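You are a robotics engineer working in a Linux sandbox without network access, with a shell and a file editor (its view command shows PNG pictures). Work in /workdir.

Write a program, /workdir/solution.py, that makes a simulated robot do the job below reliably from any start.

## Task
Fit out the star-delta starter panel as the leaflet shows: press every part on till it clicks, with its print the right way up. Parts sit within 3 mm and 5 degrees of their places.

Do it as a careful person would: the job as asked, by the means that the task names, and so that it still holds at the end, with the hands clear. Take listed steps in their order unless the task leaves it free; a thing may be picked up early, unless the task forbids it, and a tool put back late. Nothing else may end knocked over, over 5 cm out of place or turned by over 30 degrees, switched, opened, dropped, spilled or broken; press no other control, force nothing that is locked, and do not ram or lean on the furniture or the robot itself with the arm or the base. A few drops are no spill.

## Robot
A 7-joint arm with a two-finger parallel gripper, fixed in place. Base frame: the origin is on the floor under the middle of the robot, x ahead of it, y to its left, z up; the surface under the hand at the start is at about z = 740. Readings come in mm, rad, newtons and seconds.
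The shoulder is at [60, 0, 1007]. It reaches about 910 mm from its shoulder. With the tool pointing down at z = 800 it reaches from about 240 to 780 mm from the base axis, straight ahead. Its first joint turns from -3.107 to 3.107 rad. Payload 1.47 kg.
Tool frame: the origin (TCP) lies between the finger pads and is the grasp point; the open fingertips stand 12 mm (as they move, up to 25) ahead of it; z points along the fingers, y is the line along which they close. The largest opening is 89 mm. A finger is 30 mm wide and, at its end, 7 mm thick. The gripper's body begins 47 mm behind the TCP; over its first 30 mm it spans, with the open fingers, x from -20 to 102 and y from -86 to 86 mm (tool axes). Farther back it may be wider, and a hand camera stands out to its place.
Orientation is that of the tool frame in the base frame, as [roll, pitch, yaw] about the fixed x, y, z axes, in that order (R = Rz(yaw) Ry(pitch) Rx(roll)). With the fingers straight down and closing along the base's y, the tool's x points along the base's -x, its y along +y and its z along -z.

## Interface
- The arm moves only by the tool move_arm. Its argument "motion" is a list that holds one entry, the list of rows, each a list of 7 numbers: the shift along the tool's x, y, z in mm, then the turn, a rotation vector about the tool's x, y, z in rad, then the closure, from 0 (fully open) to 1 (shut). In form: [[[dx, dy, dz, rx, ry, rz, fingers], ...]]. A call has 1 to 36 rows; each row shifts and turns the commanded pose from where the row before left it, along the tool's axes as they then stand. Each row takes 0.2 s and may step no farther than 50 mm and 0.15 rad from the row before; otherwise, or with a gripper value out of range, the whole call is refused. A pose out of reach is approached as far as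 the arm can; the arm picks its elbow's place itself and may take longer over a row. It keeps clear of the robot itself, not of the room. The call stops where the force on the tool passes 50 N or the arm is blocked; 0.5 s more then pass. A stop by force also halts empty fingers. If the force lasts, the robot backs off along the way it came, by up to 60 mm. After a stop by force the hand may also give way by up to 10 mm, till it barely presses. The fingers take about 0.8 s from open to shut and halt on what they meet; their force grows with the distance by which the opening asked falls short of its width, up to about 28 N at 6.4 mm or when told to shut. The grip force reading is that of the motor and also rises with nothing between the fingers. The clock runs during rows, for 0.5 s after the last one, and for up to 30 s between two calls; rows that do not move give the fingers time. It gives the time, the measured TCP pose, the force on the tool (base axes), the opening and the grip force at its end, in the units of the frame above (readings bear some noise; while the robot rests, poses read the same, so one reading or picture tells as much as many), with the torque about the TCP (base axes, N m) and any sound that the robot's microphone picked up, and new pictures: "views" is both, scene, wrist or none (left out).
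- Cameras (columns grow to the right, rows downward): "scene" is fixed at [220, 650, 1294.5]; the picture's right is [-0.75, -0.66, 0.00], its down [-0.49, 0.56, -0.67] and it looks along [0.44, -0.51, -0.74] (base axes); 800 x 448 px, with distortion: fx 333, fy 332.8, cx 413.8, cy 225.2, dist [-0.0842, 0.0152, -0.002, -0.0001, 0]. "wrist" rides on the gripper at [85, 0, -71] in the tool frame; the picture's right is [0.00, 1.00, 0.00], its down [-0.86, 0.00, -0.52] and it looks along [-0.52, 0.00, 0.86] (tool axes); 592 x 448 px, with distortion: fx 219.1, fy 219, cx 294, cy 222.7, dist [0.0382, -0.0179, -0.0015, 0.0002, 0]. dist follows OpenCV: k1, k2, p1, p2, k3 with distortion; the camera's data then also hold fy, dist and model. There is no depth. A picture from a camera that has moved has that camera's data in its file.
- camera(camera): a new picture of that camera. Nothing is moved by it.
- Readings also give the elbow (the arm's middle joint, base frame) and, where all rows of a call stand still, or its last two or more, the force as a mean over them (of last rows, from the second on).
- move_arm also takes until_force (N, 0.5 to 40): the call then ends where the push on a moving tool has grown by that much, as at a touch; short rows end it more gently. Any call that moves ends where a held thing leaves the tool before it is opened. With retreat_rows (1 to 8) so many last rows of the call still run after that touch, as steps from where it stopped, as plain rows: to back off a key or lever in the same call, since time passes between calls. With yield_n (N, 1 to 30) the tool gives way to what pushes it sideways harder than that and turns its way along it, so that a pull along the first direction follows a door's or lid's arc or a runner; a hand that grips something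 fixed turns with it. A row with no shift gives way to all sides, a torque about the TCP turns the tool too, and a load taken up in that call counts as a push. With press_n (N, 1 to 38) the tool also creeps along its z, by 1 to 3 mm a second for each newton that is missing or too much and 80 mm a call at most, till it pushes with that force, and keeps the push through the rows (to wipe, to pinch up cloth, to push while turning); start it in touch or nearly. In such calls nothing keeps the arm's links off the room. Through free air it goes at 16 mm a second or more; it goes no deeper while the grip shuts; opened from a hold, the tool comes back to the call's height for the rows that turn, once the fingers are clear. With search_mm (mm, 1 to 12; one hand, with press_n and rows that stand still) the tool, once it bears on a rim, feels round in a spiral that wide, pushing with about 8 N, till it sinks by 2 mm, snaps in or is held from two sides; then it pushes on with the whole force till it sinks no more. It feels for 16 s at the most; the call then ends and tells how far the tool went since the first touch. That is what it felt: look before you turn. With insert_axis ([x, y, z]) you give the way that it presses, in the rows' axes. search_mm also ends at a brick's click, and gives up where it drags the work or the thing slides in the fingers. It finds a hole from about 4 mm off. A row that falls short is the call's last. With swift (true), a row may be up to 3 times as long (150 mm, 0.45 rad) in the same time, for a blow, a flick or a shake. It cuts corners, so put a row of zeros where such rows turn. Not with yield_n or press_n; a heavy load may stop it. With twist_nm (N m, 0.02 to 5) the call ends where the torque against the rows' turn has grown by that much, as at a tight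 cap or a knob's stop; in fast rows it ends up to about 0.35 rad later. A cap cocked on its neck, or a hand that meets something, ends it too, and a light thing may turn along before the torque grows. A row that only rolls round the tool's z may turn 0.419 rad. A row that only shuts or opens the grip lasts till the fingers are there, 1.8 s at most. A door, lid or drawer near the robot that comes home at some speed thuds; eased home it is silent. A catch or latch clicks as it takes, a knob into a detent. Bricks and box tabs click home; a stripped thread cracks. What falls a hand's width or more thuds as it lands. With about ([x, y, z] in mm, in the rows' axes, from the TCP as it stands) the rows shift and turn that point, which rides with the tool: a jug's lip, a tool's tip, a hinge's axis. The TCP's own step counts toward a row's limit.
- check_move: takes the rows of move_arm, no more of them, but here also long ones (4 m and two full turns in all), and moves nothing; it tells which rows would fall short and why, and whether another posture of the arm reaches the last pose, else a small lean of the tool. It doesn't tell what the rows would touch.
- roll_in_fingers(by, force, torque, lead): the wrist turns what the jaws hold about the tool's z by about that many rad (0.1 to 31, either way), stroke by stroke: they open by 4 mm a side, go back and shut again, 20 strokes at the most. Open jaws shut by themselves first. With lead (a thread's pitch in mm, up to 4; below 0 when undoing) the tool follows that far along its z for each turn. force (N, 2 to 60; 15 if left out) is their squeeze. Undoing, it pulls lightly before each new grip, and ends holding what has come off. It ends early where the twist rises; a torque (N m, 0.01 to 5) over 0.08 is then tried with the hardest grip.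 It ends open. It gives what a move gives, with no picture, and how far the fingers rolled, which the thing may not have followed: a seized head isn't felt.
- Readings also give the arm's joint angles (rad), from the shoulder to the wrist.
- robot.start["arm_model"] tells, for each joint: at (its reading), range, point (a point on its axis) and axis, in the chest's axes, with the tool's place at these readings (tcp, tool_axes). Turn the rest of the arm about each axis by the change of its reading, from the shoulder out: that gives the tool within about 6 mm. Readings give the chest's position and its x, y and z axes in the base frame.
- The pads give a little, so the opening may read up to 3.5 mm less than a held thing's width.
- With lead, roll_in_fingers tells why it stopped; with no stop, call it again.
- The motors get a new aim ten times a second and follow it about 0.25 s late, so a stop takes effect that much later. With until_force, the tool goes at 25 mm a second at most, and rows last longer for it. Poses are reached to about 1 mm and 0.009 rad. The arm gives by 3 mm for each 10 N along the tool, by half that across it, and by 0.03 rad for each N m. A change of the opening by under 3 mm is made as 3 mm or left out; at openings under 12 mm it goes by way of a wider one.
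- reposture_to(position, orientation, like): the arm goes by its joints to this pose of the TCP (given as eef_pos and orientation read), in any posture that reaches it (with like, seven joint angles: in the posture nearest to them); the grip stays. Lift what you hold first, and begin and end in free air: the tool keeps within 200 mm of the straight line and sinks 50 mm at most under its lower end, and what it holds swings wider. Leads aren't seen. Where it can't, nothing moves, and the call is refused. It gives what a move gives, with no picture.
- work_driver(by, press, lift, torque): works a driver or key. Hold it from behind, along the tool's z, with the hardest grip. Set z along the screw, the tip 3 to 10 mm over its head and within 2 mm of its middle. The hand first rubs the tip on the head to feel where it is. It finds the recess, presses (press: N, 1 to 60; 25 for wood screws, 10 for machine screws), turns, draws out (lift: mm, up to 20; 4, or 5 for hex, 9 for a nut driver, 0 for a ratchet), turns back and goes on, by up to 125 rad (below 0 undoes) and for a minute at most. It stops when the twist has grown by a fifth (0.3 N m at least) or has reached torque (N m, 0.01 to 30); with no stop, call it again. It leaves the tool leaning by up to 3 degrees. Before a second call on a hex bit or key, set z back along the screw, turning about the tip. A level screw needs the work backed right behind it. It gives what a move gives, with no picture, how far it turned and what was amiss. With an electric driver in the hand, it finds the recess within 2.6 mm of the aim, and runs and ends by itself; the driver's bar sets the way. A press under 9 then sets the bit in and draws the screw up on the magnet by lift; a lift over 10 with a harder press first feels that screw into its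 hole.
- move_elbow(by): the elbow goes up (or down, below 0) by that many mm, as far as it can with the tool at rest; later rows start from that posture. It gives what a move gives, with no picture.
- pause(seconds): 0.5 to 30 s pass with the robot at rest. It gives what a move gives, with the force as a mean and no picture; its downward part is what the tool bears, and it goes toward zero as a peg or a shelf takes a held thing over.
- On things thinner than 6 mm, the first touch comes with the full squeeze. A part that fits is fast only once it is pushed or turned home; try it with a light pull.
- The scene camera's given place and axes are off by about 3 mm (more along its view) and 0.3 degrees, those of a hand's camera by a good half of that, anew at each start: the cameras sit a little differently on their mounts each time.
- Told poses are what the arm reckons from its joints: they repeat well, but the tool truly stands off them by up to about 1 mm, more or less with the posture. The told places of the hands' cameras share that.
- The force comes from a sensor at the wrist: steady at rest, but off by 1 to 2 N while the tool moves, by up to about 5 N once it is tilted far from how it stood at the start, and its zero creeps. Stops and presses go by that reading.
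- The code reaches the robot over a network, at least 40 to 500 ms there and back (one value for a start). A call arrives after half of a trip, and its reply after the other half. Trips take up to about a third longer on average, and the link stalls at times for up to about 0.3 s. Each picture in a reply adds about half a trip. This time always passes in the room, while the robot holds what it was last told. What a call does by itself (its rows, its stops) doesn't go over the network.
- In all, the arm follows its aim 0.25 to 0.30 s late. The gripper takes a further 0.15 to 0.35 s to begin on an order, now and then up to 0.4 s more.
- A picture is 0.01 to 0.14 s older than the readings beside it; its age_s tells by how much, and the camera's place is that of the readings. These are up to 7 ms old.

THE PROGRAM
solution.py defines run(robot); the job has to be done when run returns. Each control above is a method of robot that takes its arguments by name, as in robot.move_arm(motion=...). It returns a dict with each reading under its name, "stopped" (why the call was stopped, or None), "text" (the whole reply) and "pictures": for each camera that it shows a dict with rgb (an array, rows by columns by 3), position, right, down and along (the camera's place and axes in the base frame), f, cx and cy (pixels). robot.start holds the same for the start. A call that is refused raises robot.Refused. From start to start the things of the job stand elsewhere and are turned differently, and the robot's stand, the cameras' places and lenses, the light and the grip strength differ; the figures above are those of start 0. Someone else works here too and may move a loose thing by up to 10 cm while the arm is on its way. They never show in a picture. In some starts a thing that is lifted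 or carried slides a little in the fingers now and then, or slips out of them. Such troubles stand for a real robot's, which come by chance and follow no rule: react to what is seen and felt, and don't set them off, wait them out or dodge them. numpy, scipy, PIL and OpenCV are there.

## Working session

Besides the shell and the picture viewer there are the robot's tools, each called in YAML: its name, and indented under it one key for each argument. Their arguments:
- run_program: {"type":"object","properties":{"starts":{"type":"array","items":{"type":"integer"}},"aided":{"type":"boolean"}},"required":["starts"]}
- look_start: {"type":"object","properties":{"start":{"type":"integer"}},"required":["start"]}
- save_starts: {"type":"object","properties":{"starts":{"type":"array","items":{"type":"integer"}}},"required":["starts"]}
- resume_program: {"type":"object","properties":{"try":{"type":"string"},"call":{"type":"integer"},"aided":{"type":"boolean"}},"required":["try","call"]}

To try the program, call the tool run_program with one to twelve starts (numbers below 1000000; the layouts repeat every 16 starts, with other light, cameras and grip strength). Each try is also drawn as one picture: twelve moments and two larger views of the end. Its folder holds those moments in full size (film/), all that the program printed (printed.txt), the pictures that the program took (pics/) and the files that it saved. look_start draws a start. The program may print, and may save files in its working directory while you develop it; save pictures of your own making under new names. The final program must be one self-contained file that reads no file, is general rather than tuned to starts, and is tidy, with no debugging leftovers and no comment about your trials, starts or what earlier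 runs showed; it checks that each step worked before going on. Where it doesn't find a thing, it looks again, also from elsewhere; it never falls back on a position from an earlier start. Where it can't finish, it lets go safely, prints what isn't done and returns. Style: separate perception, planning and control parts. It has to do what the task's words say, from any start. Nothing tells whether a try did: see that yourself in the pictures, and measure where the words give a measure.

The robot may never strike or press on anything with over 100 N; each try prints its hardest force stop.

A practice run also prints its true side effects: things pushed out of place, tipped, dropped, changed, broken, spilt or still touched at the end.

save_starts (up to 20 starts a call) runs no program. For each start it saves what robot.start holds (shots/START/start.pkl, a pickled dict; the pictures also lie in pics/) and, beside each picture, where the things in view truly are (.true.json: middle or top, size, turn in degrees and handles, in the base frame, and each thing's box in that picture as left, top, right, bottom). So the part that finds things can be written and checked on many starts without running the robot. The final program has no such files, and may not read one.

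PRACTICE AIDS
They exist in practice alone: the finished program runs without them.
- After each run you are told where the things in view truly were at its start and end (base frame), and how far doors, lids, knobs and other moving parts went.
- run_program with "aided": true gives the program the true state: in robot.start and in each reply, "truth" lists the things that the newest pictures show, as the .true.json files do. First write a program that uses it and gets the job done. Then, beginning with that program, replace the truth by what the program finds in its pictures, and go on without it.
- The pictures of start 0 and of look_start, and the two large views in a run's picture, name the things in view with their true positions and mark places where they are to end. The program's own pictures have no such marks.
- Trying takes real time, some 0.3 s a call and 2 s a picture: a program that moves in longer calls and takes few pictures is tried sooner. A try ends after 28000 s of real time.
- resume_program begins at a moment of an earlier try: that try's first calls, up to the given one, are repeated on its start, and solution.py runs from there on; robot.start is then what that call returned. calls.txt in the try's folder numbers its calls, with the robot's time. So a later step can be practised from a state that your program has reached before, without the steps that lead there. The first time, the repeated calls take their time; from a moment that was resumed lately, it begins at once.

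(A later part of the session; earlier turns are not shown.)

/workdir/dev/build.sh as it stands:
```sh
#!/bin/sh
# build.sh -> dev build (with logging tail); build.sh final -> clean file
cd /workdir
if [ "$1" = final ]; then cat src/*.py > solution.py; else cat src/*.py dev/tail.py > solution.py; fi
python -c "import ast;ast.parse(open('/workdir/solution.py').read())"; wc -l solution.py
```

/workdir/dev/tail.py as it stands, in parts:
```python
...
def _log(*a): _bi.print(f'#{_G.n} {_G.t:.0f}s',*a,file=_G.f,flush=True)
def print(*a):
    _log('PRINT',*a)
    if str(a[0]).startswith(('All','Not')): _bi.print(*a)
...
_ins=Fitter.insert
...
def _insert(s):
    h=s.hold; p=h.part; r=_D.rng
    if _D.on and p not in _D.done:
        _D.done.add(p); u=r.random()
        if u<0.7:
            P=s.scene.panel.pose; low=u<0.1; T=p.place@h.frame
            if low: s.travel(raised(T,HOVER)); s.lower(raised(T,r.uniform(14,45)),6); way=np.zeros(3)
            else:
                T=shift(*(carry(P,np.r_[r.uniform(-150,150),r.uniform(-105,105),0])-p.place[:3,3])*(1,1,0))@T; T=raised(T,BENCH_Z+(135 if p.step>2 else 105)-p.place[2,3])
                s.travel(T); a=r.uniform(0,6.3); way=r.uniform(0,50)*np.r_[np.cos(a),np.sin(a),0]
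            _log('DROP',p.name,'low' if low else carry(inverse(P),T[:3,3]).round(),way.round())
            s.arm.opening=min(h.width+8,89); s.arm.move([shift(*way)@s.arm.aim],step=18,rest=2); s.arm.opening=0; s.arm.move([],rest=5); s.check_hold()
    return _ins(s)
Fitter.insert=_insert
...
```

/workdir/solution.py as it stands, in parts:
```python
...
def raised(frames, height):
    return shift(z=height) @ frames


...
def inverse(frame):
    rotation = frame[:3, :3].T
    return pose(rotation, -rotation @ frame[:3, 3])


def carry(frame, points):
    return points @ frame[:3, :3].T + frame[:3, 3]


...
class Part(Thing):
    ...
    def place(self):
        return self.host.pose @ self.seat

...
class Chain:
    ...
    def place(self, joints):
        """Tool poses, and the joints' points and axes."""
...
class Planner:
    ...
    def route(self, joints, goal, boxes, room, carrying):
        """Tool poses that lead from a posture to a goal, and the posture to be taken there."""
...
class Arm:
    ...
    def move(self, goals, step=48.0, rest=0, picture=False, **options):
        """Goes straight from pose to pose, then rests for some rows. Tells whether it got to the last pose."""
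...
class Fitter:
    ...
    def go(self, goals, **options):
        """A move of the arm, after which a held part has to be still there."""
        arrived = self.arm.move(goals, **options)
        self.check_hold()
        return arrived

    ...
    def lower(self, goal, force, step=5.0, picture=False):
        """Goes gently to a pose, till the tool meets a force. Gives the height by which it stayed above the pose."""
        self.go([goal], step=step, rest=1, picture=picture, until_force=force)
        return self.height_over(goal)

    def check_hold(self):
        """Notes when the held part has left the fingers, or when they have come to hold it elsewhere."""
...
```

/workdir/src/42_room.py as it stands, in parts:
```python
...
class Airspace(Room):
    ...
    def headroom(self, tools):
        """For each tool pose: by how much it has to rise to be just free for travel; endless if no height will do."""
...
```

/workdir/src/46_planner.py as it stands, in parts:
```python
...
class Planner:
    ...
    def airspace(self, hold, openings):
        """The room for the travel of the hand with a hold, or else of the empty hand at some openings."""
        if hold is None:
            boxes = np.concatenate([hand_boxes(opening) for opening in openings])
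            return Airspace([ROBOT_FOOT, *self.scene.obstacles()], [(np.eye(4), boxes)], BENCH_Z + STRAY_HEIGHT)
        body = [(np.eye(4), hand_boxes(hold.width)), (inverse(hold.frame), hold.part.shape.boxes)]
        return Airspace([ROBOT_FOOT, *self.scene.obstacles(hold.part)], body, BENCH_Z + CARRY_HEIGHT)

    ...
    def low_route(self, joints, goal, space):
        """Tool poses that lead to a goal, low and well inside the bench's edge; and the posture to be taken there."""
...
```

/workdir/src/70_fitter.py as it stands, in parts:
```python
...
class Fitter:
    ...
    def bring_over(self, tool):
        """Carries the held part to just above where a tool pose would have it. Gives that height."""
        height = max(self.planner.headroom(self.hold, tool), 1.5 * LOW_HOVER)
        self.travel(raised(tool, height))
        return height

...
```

```bash
cd /workdir && cat src/28_state.py src/60_arm.py
```

```text
# ======================================================================
# Perception: what is known of the bench
# ======================================================================

# How far a pose may be off, as shifts and turns: for a part that may lean on
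# something, for one in its seat, and for the panel as the hand camera sees it.
LEANING = np.array([3.0, 3.0, 2.0, 0.06, 0.06, 0.1])
SEATED = np.array([2.0, 2.0, 1.0, 0.03, 0.03, 0.03])
AS_SEEN = np.array([2.0, 2.0, 1.0, 0.003, 0.003, 0.006])
FAIR_FIT, GOOD_FIT, PLAUSIBLE = 0.45, 0.66, 0.6
SAME_PLACE = 4.0
CLEAR_PRINT = 0.25
REVIEW_RANGE = 190.0


class Scene:
    def __init__(self):
        self.mount, self.gain = np.eye(4), np.ones(3)
        self.bench, self.leaflet = None, []
        self.panel = Thing("panel", panel_shape(), berth=1.0)
        self.parts = list_parts(self.panel)

    @property
    def loose(self):
        return [part for part in self.parts if part.pose is not None and not part.mounted]

    @property
    def lost(self):
        return [part for part in self.parts if part.pose is None]

    def obstacles(self, without=None):
        return [thing for thing in (self.panel, *self.leaflet, *self.parts)
                if thing.pose is not None and thing is not without]

    def background(self, without=None):
        return [self.bench, *self.obstacles(without)]

    def view(self, picture, tool, opening):
        view = View(picture, tool, opening, self.mount, self.gain)
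        self.gain = view.gain
        return view

    def find_fixtures(self, views):
        """Finds the bench, the panel and the leaflet. Tells whether they were seen."""
        self.bench = find_bench(views)
        if self.bench is None:
            return False
        for view in views:
            view.expect([self.bench])
        self.panel.pose = find_panel(self.panel.shape, views)
        if self.panel.pose is None:
            return False
        self.calibrate(views, views)
        if fit_edges(self.panel.shape, self.panel.pose, views)[1] < 0.65:
            self.panel.pose = None
            return False
        self.leaflet = find_leaflet(self.panel, views)
        return True

    def calibrate(self, panel_views, views):
        self.mount = fit_mount(self.panel, panel_views, self.mount)
        for view in views:
            view.set_mount(self.mount)
            view.expect([self.bench, self.panel])

    def find_lost(self, views):
        while self.lost and find_parts(self.lost, self.background(), views):
            pass

    def find_near(self, point, views):
        """Forgets the parts that have left their places round a point, and finds lost ones that lie there."""
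        for part in self.loose:
            if np.linalg.norm(part.middle - point) < FALL_RANGE:
                for view in views:
                    view.expect(self.background(without=part))
                showing = [view for view in views if shown_share(part.shape, part.pose, view) > 0.6]
                if showing and np.mean([likeness(part.shape, part.pose, view) for view in showing]) < 0.45:
                    part.forget()
        while self.lost:
            kinds = {part.shape: part for part in reversed(self.lost)}
            fits = [(*find_fallen(shape, point, self.background(), views), part) for shape, part in kinds.items()]
            frame, score, part = max(fits, key=lambda fit: fit[1])
            if score < PLAUSIBLE:
                break
            part.pose = frame if part.lettering or frame[:3, 0] @ part.place[:3, 0] > 0 else frame @ HALF_TURN
        self.find_lost(views)

    def odd_places(self, views):
        """Where lost parts may lie that don't rest on the bench."""
        for view in views:
            view.expect(self.background())
        return [self.panel.pose[:3, 3], *odd_spots(self.bench, views)[:3]]

    def refit(self, view, part):
        """A loose part's pose as a picture has it: the former one if it is hidden, None if it is not there."""
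        view.expect(self.background(without=part))
        if shown_share(part.shape, part.pose, view) < 0.4:
            return part.pose
        frame, quality = fit_widely(part.shape, part.pose, [view], np.eye(3), 14, 0.3, ON_BENCH)
        if self.panel.distance(carry(frame, part.shape.face_point)).min() < 1:
            frame, share = fit_edges(part.shape, frame, [view], LEANING, reaches=(3, 2, 2))
            quality = merit(part.shape, frame, share, [view])
        stayed = displacement(part.shape, part.pose, frame) < SAME_PLACE
        return frame if quality > (FAIR_FIT if stayed else GOOD_FIT) else None

    def review(self, view, target):
        """Fits a part and its neighbours anew, and forgets those that are no longer there."""
        point = target.middle
        for part in sorted(self.loose, key=lambda part: np.linalg.norm(part.middle - point)):
            if np.linalg.norm(part.middle - point) > REVIEW_RANGE:
                break
            frame = self.refit(view, part)
            if frame is not None:
                part.pose = frame
            elif part is target or likeness(part.shape, part.pose, view) < 0.3:
                part.forget()

    def read_print(self, view, part):
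        """Adds what a picture tells of a part's print. Turns its pose round, and tells so, if it was mistaken."""
        if part.lettering is None:
            return False
        view.expect(self.obstacles(without=part))
        part.print_votes += print_score(part.lettering, part.pose, view)
        if part.print_votes >= 0:
            return False
        part.pose, part.print_votes = part.pose @ HALF_TURN, -part.print_votes
        return True

    def place_as_seen(self, view, part):
        """A part's place in this picture, so that errors of the arm and the camera drop out."""
        view.expect([other for other in self.parts if other.pose is not None])
        frame, _ = fit_edges(self.panel.shape, self.panel.pose, [view], AS_SEEN, reaches=(3, 2, 2))
        return frame @ inverse(self.panel.pose) @ part.place

    def faults(self, views):
        """What the pictures of the panel show to be wrong with mounted parts."""
        found = {}
        for part in self.parts:
            if not part.mounted:
                continue
            for view in views:
                view.expect(self.background(without=part))
            showing = [view for view in views if shown_share(part.shape, part.pose, view) > 0.2]
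            if not showing:
                continue
            frame, _ = fit_edges(part.shape, part.pose, showing, SEATED, reaches=(4, 3, 2))
            if max(likeness(part.shape, frame, view) for view in showing) < 0.3:
                found[part] = "is not in its place"
            elif part.lettering and sum(print_score(part.lettering, frame, view) for view in views) < -CLEAR_PRINT:
                found[part] = "is upside down"
        return found


# ======================================================================
# Control: the arm
# ======================================================================

ROWS_PER_CALL = 36
GIVE_PER_NEWTON = 0.42


class Mishap(Exception):
    """A step did not go as planned."""


class Arm:
    """The robot, commanded by tool poses in the base frame. aim is the pose that it was last told."""

    def __init__(self, robot):
        self.robot = robot
        self.opening = FULL_OPENING
        self.clicks = 0
        self.offset, self.normal, self.pull = np.zeros(3), np.diag([0, 0, 0, 0.03, 0.03, 0.03]), np.zeros(6)
        self._read(robot.start)
        self.aim = self.tool

    def _read(self, reply):
        self.reply = reply
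        rotation, position = Rotation.from_euler("xyz", reply["orientation"]).as_matrix(), np.array(reply["eef_pos"])
        if "wrist" in reply.get("pictures", {}):
            self._learn_offset(rotation, reply["pictures"]["wrist"]["position"] - position)
        self.tool = pose(rotation, position + self.offset)
        self.joints = np.array(reply["joint angles"], float)
        self.gap = float(reply["finger_gap"])
        sounds = [line for line in reply.get("text", "").splitlines() if line.startswith("heard")]
        self.clicks += any(word in line for line in sounds for word in ("snap", "click"))

    def _learn_offset(self, rotation, to_camera):
        """Fits the steady offset of the tool's readings against the told places of its camera, which rides on it."""
        rows = np.c_[rotation, np.eye(3)]
        self.normal, self.pull = self.normal + rows.T @ rows, self.pull + rows.T @ to_camera
        self.offset = np.linalg.solve(self.normal, self.pull)[3:]

    def _row(self, start, end):
        step = inverse(start) @ end
        return [*map(float, step[:3, 3]), *map(float, turn_vector(step)), 1 - self.opening / FULL_OPENING]

    def move(self, goals, step=48.0, rest=0, picture=False, **options):
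        """Goes straight from pose to pose, then rests for some rows. Tells whether it got to the last pose."""
        poses = [self.aim]
        for goal in goals:
            poses += between(poses[-1], goal, step, 0.145)
        poses += poses[-1:] * rest
        rows = [self._row(*pair) for pair in itertools.pairwise(poses)]
        for first in range(0, len(rows), ROWS_PER_CALL):
            last = min(first + ROWS_PER_CALL, len(rows))
            if picture and last == len(rows):
                options["views"] = "wrist"
            try:
                self._read(self.robot.move_arm(motion=[rows[first:last]], **options))
            except self.robot.Refused as refusal:
                raise Mishap(f"a move was refused: {refusal}") from refusal
            if self.reply["stopped"] or "out of reach" in self.reply["text"]:
                self.aim = self.tool
                return False
            aim = poses[last]
            astray = np.linalg.norm((aim - self.tool)[:3, 3]) > 1.5 or turn_angle(aim, self.tool) > 0.012
            self.aim = blend(aim, self.tool, 1.0 if astray else 0.4)
        return True

    def press(self, force, **options):
        """Pushes along the fingers with a force."""
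        if self.move([], rest=6, press_n=force, **options):
            self.aim = self.tool @ shift(z=GIVE_PER_NEWTON * force)

    def nudge(self, aim):
        """Changes the aim of a tool that bears on something."""
        if self.move([aim], step=2):
            self.aim = aim

    def ease_off(self):
        self.move([self.tool], step=6)

    def set_opening(self, opening, picture=False):
        self.opening = float(opening)
        self.move([], rest=1, picture=picture)

    def swing(self, goal, joints):
        """Goes by the joints to a pose and posture. Tells whether it got there."""
        orientation = Rotation.from_matrix(goal[:3, :3]).as_euler("xyz")
        try:
            self._read(self.robot.reposture_to(position=(goal[:3, 3] - self.offset).tolist(),
                                               orientation=orientation.tolist(), like=joints.tolist()))
        except self.robot.Refused:
            return False
        self.aim = self.tool
        return not self.reply["stopped"]

    def picture(self):
        """The hand camera's picture with the arm at rest."""
        if "wrist" not in self.reply.get("pictures", {}) or self.reply.get("stopped"):
            self.move([], rest=1, picture=True)
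        return self.reply["pictures"]["wrist"]
```

```bash
cd /workdir && python - <<'E'
import re
t=open('dev/tail.py').read()
a=t.index("        if u<0.7:"); b=t.index("    return _ins(s)")
new='''        if u<0.75:
            T=p.place@h.frame; H=max(s.planner.headroom(h,T),27)
            if u<0.1: s.bring_over(T); s.lower(raised(T,r.uniform(14,H)),6); nxt=[s.arm.aim]; where='low'
            else:
                sp=s.planner.airspace(h,()); ro=s.planner.low_route(s.arm.joints,raised(T,H),sp) or s.planner.route(s.arm.joints,raised(T,H),sp)
                if ro is None: return _ins(s)
                poses=ro[0]; k=int(len(poses)*r.random()**0.6); k=min(k,len(poses)-1)
                if k: s.go(poses[:k],rest=0)
                nxt=poses[k:k+2]; where='%d/%d'%(k,len(poses))
            _log('DROP',p.name,where,carry(inverse(s.scene.panel.pose),(s.arm.aim@inverse(h.frame))[:3,3]).round())
            s.arm.opening=min(h.width+8,89); s.arm.move(nxt,step=24,rest=2); s.arm.opening=0; s.arm.move([],rest=5); s.check_hold()
'''
t=t[:a]+new+t[b:]
open('dev/tail.py','w').write(t)
E
sh dev/build.sh && python -c "
import importlib.util
s=importlib.util.spec_from_file_location('s','solution.py'); m=importlib.util.module_from_spec(s); import sys; sys.modules['s']=m; s.loader.exec_module(m); print('ok')"
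```

```text
2703 solution.py
ok
```

run_program:
  starts: [18,20,30,31,23,29,16,17]

```text
start 18: the program ran to its end; ended at 1671 s after 692 calls; force stops 0; side effects: none; picture: runs/014_start18/film.png
truly, at the start (base frame, mm): end stop middle [583.0, 144.0, 746.0], turned 39.0 degrees; terminal block middle [262.0, -415.0, 748.0], turned 23.0 degrees; terminal block middle [472.0, -246.0, 748.0], turned -7.0 degrees; terminal block middle [290.0, 241.0, 748.0], turned -69.0 degrees; terminal block middle [582.0, 1.0, 748.0], turned 5.0 degrees; end stop middle [617.0, -240.0, 746.0], turned -111.0 degrees; timer base middle [650.0, 515.0, 754.0], turned -65.0 degrees; control breaker middle [387.0, 329.0, 778.0], turned -81.0 degrees; three-pole breaker middle [505.0, 297.0, 767.0], turned -75.0 degrees; relay base middle [721.0, -292.0, 754.0], turned 24.0 degrees; overload relay middle [494.0, -373.0, 762.0], turned -101.0 degrees; small contactor middle [341.0, -167.0, 762.0], turned -119.0 degrees; small contactor middle [419.0, 480.0, 762.0], turned 16.0 degrees; main contactor middle [279.0, 347.0, 767.0], turned -103.0 degrees; auxiliary block middle [260.0, 150.0, 756.0], turned -75.0 degrees; plug-in timer middle [725.0, 346.0, 760.0], turned -6.0 degrees
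truly, at the end (base frame, mm): end stop middle [477.0, 12.0, 769.0], turned 89.0 degrees; terminal block middle [477.0, -6.0, 775.0], turned -90.0 degrees; terminal block middle [477.0, -26.0, 775.0], turned 90.0 degrees; terminal block middle [477.0, -46.0, 775.0], turned -90.0 degrees; terminal block middle [477.0, -66.0, 775.0], turned -90.0 degrees; end stop middle [477.0, -84.0, 769.0], turned 90.0 degrees; timer base middle [477.0, 62.0, 762.0], turned -90.0 degrees; control breaker middle [477.0, 111.0, 786.0], turned -90.0 degrees; three-pole breaker middle [477.0, 163.0, 786.0], turned -90.0 degrees; relay base middle [353.0, -80.0, 762.0], turned -90.0 degrees; overload relay middle [353.0, -21.0, 782.0], turned -90.0 degrees; small contactor middle [353.0, 40.0, 788.0], turned -90.0 degrees; small contactor middle [353.0, 101.0, 788.0], turned -90.0 degrees; main contactor middle [353.0, 167.0, 791.0], turned -90.0 degrees; auxiliary block middle [353.0, 167.0, 844.0], turned -90.0 degrees; plug-in timer middle [477.0, 62.0, 801.0], turned -90.0 degrees
All parts are mounted.

start 20: the program ran to its end; ended at 1477 s after 655 calls; force stops 0; side effects: none; picture: runs/014_start20/film.png
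truly, at the start (base frame, mm): end stop middle [575.0, 27.0, 746.0], turned -126.0 degrees; terminal block middle [248.0, -412.0, 748.0], turned 9.0 degrees; terminal block middle [340.0, -739.0, 748.0], turned 156.0 degrees; terminal block middle [333.0, 200.0, 748.0], turned -97.0 degrees; terminal block middle [306.0, -613.0, 748.0], turned 23.0 degrees; end stop middle [231.0, -266.0, 746.0], turned 154.0 degrees; timer base middle [434.0, 225.0, 754.0], turned 178.0 degrees; control breaker middle [421.0, 102.0, 778.0], turned -84.0 degrees; three-pole breaker middle [473.0, -6.0, 767.0], turned 166.0 degrees; relay base middle [461.0, -552.0, 754.0], turned 158.0 degrees; overload relay middle [590.0, -656.0, 762.0], turned 28.0 degrees; small contactor middle [363.0, -488.0, 762.0], turned -74.0 degrees; small contactor middle [550.0, 123.0, 780.0], turned -106.0 degrees; main contactor middle [731.0, 68.0, 767.0], turned 170.0 degrees; auxiliary block middle [340.0, -27.0, 756.0], turned -54.0 degrees; plug-in timer middle [633.0, 249.0, 760.0], turned 165.0 degrees
truly, at the end (base frame, mm): end stop middle [477.0, -288.0, 769.0], turned 90.0 degrees; terminal block middle [477.0, -306.0, 775.0], turned 90.0 degrees; terminal block middle [477.0, -326.0, 775.0], turned 90.0 degrees; terminal block middle [477.0, -346.0, 775.0], turned 90.0 degrees; terminal block middle [477.0, -366.0, 775.0], turned 90.0 degrees; end stop middle [477.0, -384.0, 769.0], turned -90.0 degrees; timer base middle [477.0, -238.0, 762.0], turned -90.0 degrees; control breaker middle [477.0, -189.0, 786.0], turned -90.0 degrees; three-pole breaker middle [477.0, -137.0, 786.0], turned -90.0 degrees; relay base middle [353.0, -380.0, 762.0], turned -90.0 degrees; overload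 relay middle [353.0, -321.0, 782.0], turned -90.0 degrees; small contactor middle [353.0, -260.0, 788.0], turned -90.0 degrees; small contactor middle [353.0, -199.0, 788.0], turned -90.0 degrees; main contactor middle [353.0, -133.0, 791.0], turned -90.0 degrees; auxiliary block middle [353.0, -133.0, 844.0], turned -90.0 degrees; plug-in timer middle [477.0, -238.0, 802.0], turned -90.0 degrees
All parts are mounted.

start 30: the program ran to its end; ended at 1658 s after 700 calls; force stops 0; side effects: none; picture: runs/014_start30/film.png
truly, at the start (base frame, mm): end stop middle [316.0, 407.0, 746.0], turned 50.0 degrees; terminal block middle [522.0, -49.0, 748.0], turned -109.0 degrees; terminal block middle [745.0, 55.0, 748.0], turned 113.0 degrees; terminal block middle [105.0, 417.0, 748.0], turned -110.0 degrees; terminal block middle [913.0, 166.0, 748.0], turned 45.0 degrees; end stop middle [598.0, -111.0, 746.0], turned -19.0 degrees; timer base middle [362.0, 604.0, 754.0], turned 61.0 degrees; control breaker middle [210.0, 402.0, 778.0], turned -19.0 degrees; three-pole breaker middle [373.0, 474.0, 767.0], turned 27.0 degrees; relay base middle [551.0, 41.0, 754.0], turned 167.0 degrees; overload relay middle [838.0, -42.0, 762.0], turned 137.0 degrees; small contactor middle [671.0, -34.0, 762.0], turned -92.0 degrees; small contactor middle [296.0, 710.0, 762.0], turned 168.0 degrees; main contactor middle [124.0, 555.0, 767.0], turned -74.0 degrees; auxiliary block middle [253.0, 251.0, 756.0], turned 113.0 degrees; plug-in timer middle [28.0, 477.0, 760.0], turned -68.0 degrees
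truly, at the end (base frame, mm): end stop middle [609.0, 207.0, 769.0], turned 135.0 degrees; terminal block middle [554.0, 262.0, 775.0], turned 135.0 degrees; terminal block middle [568.0, 248.0, 775.0], turned 135.0 degrees; terminal block middle [582.0, 234.0, 775.0], turned 135.0 degrees; terminal block middle [596.0, 220.0, 775.0], turned -45.0 degrees; end stop middle [541.0, 275.0, 769.0], turned -45.0 degrees; timer base middle [506.0, 311.0, 762.0], turned -45.0 degrees; control breaker middle [471.0, 345.0, 786.0], turned -45.0 degrees; three-pole breaker middle [434.0, 382.0, 786.0], turned -45.0 degrees; relay base middle [518.0, 122.0, 762.0], turned -45.0 degrees; overload relay middle [476.0, 164.0, 782.0], turned -45.0 degrees; small contactor middle [390.0, 251.0, 788.0], turned -45.0 degrees; small contactor middle [433.0, 208.0, 788.0], turned -45.0 degrees; main contactor middle [343.0, 297.0, 791.0], turned -45.0 degrees; auxiliary block middle [343.0, 297.0, 844.0], turned -45.0 degrees; plug-in timer middle [506.0, 311.0, 802.0], turned -45.0 degrees
All parts are mounted.

start 31: the program ran to its end; ended at 1503 s after 568 calls; force stops 0; side effects: none; picture: runs/014_start31/film.png
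truly, at the start (base frame, mm): end stop middle [293.0, 322.0, 761.0], turned -50.0 degrees; terminal block middle [297.0, -192.0, 748.0], turned -12.0 degrees; terminal block middle [331.0, -96.0, 748.0], turned 35.0 degrees; terminal block middle [294.0, 451.0, 748.0], turned -103.0 degrees; terminal block middle [215.0, -35.0, 748.0], turned 80.0 degrees; end stop middle [687.0, -93.0, 746.0], turned -16.0 degrees; timer base middle [414.0, 445.0, 754.0], turned -103.0 degrees; control breaker middle [388.0, 505.0, 778.0], turned -80.0 degrees; three-pole breaker middle [529.0, 440.0, 767.0], turned -19.0 degrees; relay base middle [699.0, -189.0, 754.0], turned 101.0 degrees; overload relay middle [574.0, -348.0, 762.0], turned -179.0 degrees; small contactor middle [443.0, -223.0, 762.0], turned 1.0 degrees; small contactor middle [244.0, 613.0, 762.0], turned 1.0 degrees; main contactor middle [415.0, 354.0, 767.0], turned 93.0 degrees; auxiliary block middle [409.0, 641.0, 756.0], turned 29.0 degrees; plug-in timer middle [508.0, 546.0, 760.0], turned -15.0 degrees
truly, at the end (base frame, mm): end stop middle [477.0, 16.0, 769.0], turned -89.0 degrees; terminal block middle [477.0, 94.0, 775.0], turned 90.0 degrees; terminal block middle [477.0, 74.0, 775.0], turned 90.0 degrees; terminal block middle [477.0, 54.0, 775.0], turned -90.0 degrees; terminal block middle [477.0, 34.0, 775.0], turned 90.0 degrees; end stop middle [477.0, 112.0, 769.0], turned 90.0 degrees; timer base middle [477.0, 162.0, 762.0], turned -90.0 degrees; control breaker middle [477.0, 211.0, 786.0], turned -90.0 degrees; three-pole breaker middle [477.0, 263.0, 786.0], turned -90.0 degrees; relay base middle [353.0, 20.0, 762.0], turned -90.0 degrees; overload relay middle [353.0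, 79.0, 782.0], turned -90.0 degrees; small contactor middle [353.0, 201.0, 788.0], turned -90.0 degrees; small contactor middle [353.0, 140.0, 788.0], turned -90.0 degrees; main contactor middle [353.0, 267.0, 791.0], turned -90.0 degrees; auxiliary block middle [353.0, 267.0, 844.0], turned -90.0 degrees; plug-in timer middle [477.0, 162.0, 802.0], turned -90.0 degrees
All parts are mounted.

start 23: the program ran to its end; ended at 1389 s after 621 calls; force stops 0; side effects: none; picture: runs/014_start23/film.png
truly, at the start (base frame, mm): end stop middle [266.0, 350.0, 746.0], turned 100.0 degrees; terminal block middle [285.0, -92.0, 748.0], turned -128.0 degrees; terminal block middle [520.0, -387.0, 748.0], turned -162.0 degrees; terminal block middle [338.0, 578.0, 748.0], turned -132.0 degrees; terminal block middle [742.0, -288.0, 748.0], turned 1.0 degrees; end stop middle [533.0, -161.0, 746.0], turned -168.0 degrees; timer base middle [385.0, 338.0, 754.0], turned -173.0 degrees; control breaker middle [435.0, 416.0, 778.0], turned -63.0 degrees; three-pole breaker middle [635.0, 597.0, 767.0], turned 160.0 degrees; relay base middle [633.0, -218.0, 754.0], turned 90.0 degrees; overload relay middle [446.0, -192.0, 762.0], turned -164.0 degrees; small contactor middle [343.0, -325.0, 762.0], turned 149.0 degrees; small contactor middle [324.0, 452.0, 762.0], turned 89.0 degrees; main contactor middle [294.0, 218.0, 767.0], turned 71.0 degrees; auxiliary block middle [484.0, 580.0, 756.0], turned 104.0 degrees; plug-in timer middle [601.0, 336.0, 760.0], turned 111.0 degrees
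truly, at the end (base frame, mm): end stop middle [527.0, -34.0, 769.0], turned 90.0 degrees; terminal block middle [527.0, 44.0, 775.0], turned -90.0 degrees; terminal block middle [527.0, 24.0, 775.0], turned 90.0 degrees; terminal block middle [527.0, 4.0, 775.0], turned 90.0 degrees; terminal block middle [527.0, -16.0, 775.0], turned -90.0 degrees; end stop middle [527.0, 62.0, 769.0], turned 90.0 degrees; timer base middle [527.0, 112.0, 762.0], turned -90.0 degrees; control breaker middle [527.0, 161.0, 786.0], turned -90.0 degrees; three-pole breaker middle [527.0, 213.0, 786.0], turned -90.0 degrees; relay base middle [403.0, -30.0, 762.0], turned -90.0 degrees; overload relay middle [403.0, 29.0, 782.0], turned -90.0 degrees; small contactor middle [403.0, 151.0, 788.0], turned -90.0 degrees; small contactor middle [403.0, 90.0, 788.0], turned -90.0 degrees; main contactor middle [403.0, 217.0, 791.0], turned -90.0 degrees; auxiliary block middle [403.0, 217.0, 844.0], turned -90.0 degrees; plug-in timer middle [527.0, 112.0, 802.0], turned -90.0 degrees
All parts are mounted.

start 29: the program ran to its end; ended at 1356 s after 598 calls; force stops 0; side effects: none; picture: runs/014_start29/film.png
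truly, at the start (base frame, mm): end stop middle [461.0, 382.0, 746.0], turned -180.0 degrees; terminal block middle [293.0, -362.0, 748.0], turned -60.0 degrees; terminal block middle [273.0, -239.0, 748.0], turned 151.0 degrees; terminal block middle [382.0, 305.0, 748.0], turned 4.0 degrees; terminal block middle [251.0, -109.0, 748.0], turned 93.0 degrees; end stop middle [574.0, -260.0, 746.0], turned -133.0 degrees; timer base middle [255.0, 527.0, 754.0], turned -68.0 degrees; control breaker middle [315.0, 396.0, 778.0], turned -79.0 degrees; three-pole breaker middle [484.0, 283.0, 767.0], turned 157.0 degrees; relay base middle [604.0, -372.0, 754.0], turned 96.0 degrees; overload relay middle [423.0, -199.0, 762.0], turned -32.0 degrees; small contactor middle [436.0, -391.0, 762.0], turned 171.0 degrees; small contactor middle [663.0, 375.0, 762.0], turned -85.0 degrees; main contactor middle [440.0, 487.0, 767.0], turned 63.0 degrees; auxiliary block middle [308.0, 276.0, 756.0], turned -148.0 degrees; plug-in timer middle [338.0, 525.0, 760.0], turned 92.0 degrees
truly, at the end (base frame, mm): end stop middle [477.0, -84.0, 769.0], turned 90.0 degrees; terminal block middle [477.0, -6.0, 775.0], turned 90.0 degrees; terminal block middle [477.0, -26.0, 775.0], turned -90.0 degrees; terminal block middle [477.0, -46.0, 775.0], turned 90.0 degrees; terminal block middle [477.0, -66.0, 775.0], turned 90.0 degrees; end stop middle [477.0, 12.0, 769.0], turned 90.0 degrees; timer base middle [477.0, 62.0, 762.0], turned -90.0 degrees; control breaker middle [477.0, 111.0, 786.0], turned -90.0 degrees; three-pole breaker middle [477.0, 163.0, 786.0], turned -90.0 degrees; relay base middle [353.0, -80.0, 762.0], turned -90.0 degrees; overload relay middle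 [353.0, -21.0, 782.0], turned -90.0 degrees; small contactor middle [353.0, 101.0, 788.0], turned -90.0 degrees; small contactor middle [353.0, 40.0, 788.0], turned -90.0 degrees; main contactor middle [353.0, 167.0, 791.0], turned -90.0 degrees; auxiliary block middle [353.0, 167.0, 844.0], turned -90.0 degrees; plug-in timer middle [477.0, 62.0, 802.0], turned -90.0 degrees
All parts are mounted.

start 16: the program ran to its end; ended at 1376 s after 602 calls; force stops 1, the hardest at 50 N; side effects: none; picture: runs/014_start16/film.png
truly, at the start (base frame, mm): end stop middle [343.0, 490.0, 746.0], turned 6.0 degrees; terminal block middle [436.0, -163.0, 748.0], turned -44.0 degrees; terminal block middle [283.0, -399.0, 748.0], turned -139.0 degrees; terminal block middle [384.0, 288.0, 748.0], turned -79.0 degrees; terminal block middle [648.0, -213.0, 748.0], turned -104.0 degrees; end stop middle [268.0, -172.0, 746.0], turned -47.0 degrees; timer base middle [571.0, 227.0, 754.0], turned -109.0 degrees; control breaker middle [479.0, 405.0, 778.0], turned -78.0 degrees; three-pole breaker middle [504.0, 314.0, 767.0], turned -95.0 degrees; relay base middle [565.0, -390.0, 754.0], turned 171.0 degrees; overload relay middle [501.0, -251.0, 774.0], turned -72.0 degrees; small contactor middle [404.0, -247.0, 780.0], turned -80.0 degrees; small contactor middle [435.0, 589.0, 762.0], turned 42.0 degrees; main contactor middle [274.0, 253.0, 767.0], turned -61.0 degrees; auxiliary block middle [231.0, 66.0, 756.0], turned 107.0 degrees; plug-in timer middle [487.0, 480.0, 760.0], turned 130.0 degrees
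truly, at the end (base frame, mm): end stop middle [477.0, 12.0, 769.0], turned -91.0 degrees; terminal block middle [477.0, -6.0, 775.0], turned 90.0 degrees; terminal block middle [477.0, -26.0, 775.0], turned 90.0 degrees; terminal block middle [477.0, -46.0, 775.0], turned 90.0 degrees; terminal block middle [477.0, -66.0, 775.0], turned 90.0 degrees; end stop middle [477.0, -84.0, 769.0], turned 90.0 degrees; timer base middle [477.0, 62.0, 762.0], turned -90.0 degrees; control breaker middle [477.0, 111.0, 786.0], turned -90.0 degrees; three-pole breaker middle [477.0, 163.0, 786.0], turned -90.0 degrees; relay base middle [353.0, -80.0, 762.0], turned -90.0 degrees; overload relay middle [353.0, -21.0, 782.0], turned -90.0 degrees; small contactor middle [353.0, 41.0, 788.0], turned -90.0 degrees; small contactor middle [353.0, 101.0, 788.0], turned -90.0 degrees; main contactor middle [353.0, 167.0, 791.0], turned -90.0 degrees; auxiliary block middle [353.0, 167.0, 844.0], turned -90.0 degrees; plug-in timer middle [477.0, 62.0, 802.0], turned -90.0 degrees
All parts are mounted.

start 17: the program ran to its end; ended at 1670 s after 649 calls; force stops 0; side effects: none; picture: runs/014_start17/film.png
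truly, at the start (base frame, mm): end stop middle [467.0, 552.0, 746.0], turned -17.0 degrees; terminal block middle [627.0, -167.0, 748.0], turned -126.0 degrees; terminal block middle [371.0, -395.0, 748.0], turned 33.0 degrees; terminal block middle [290.0, 268.0, 748.0], turned -103.0 degrees; terminal block middle [308.0, -300.0, 748.0], turned -27.0 degrees; end stop middle [314.0, -214.0, 746.0], turned -20.0 degrees; timer base middle [633.0, 462.0, 754.0], turned 118.0 degrees; control breaker middle [430.0, 342.0, 778.0], turned -87.0 degrees; three-pole breaker middle [604.0, 170.0, 778.0], turned 36.0 degrees; relay base middle [604.0, -427.0, 754.0], turned 54.0 degrees; overload relay middle [454.0, -246.0, 762.0], turned -13.0 degrees; small contactor middle [666.0, -297.0, 762.0], turned -102.0 degrees; small contactor middle [719.0, 299.0, 762.0], turned 47.0 degrees; main contactor middle [427.0, 236.0, 767.0], turned -139.0 degrees; auxiliary block middle [444.0, 413.0, 756.0], turned 78.0 degrees; plug-in timer middle [597.0, 352.0, 760.0], turned -92.0 degrees
truly, at the end (base frame, mm): end stop middle [527.0, -38.0, 769.0], turned -90.0 degrees; terminal block middle [527.0, -56.0, 775.0], turned -90.0 degrees; terminal block middle [527.0, -76.0, 775.0], turned -90.0 degrees; terminal block middle [527.0, -96.0, 775.0], turned -90.0 degrees; terminal block middle [527.0, -116.0, 775.0], turned 90.0 degrees; end stop middle [527.0, -134.0, 769.0], turned 90.0 degrees; timer base middle [527.0, 12.0, 762.0], turned -90.0 degrees; control breaker middle [527.0, 61.0, 786.0], turned -90.0 degrees; three-pole breaker middle [527.0, 113.0, 786.0], turned -90.0 degrees; relay base middle [403.0, -130.0, 762.0], turned -90.0 degrees; overload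 relay middle [403.0, -71.0, 782.0], turned -90.0 degrees; small contactor middle [403.0, 51.0, 788.0], turned -90.0 degrees; small contactor middle [403.0, -10.0, 788.0], turned -90.0 degrees; main contactor middle [403.0, 117.0, 791.0], turned -90.0 degrees; auxiliary block middle [403.0, 117.0, 844.0], turned -90.0 degrees; plug-in timer middle [527.0, 12.0, 802.0], turned -90.0 degrees
All parts are mounted.
```

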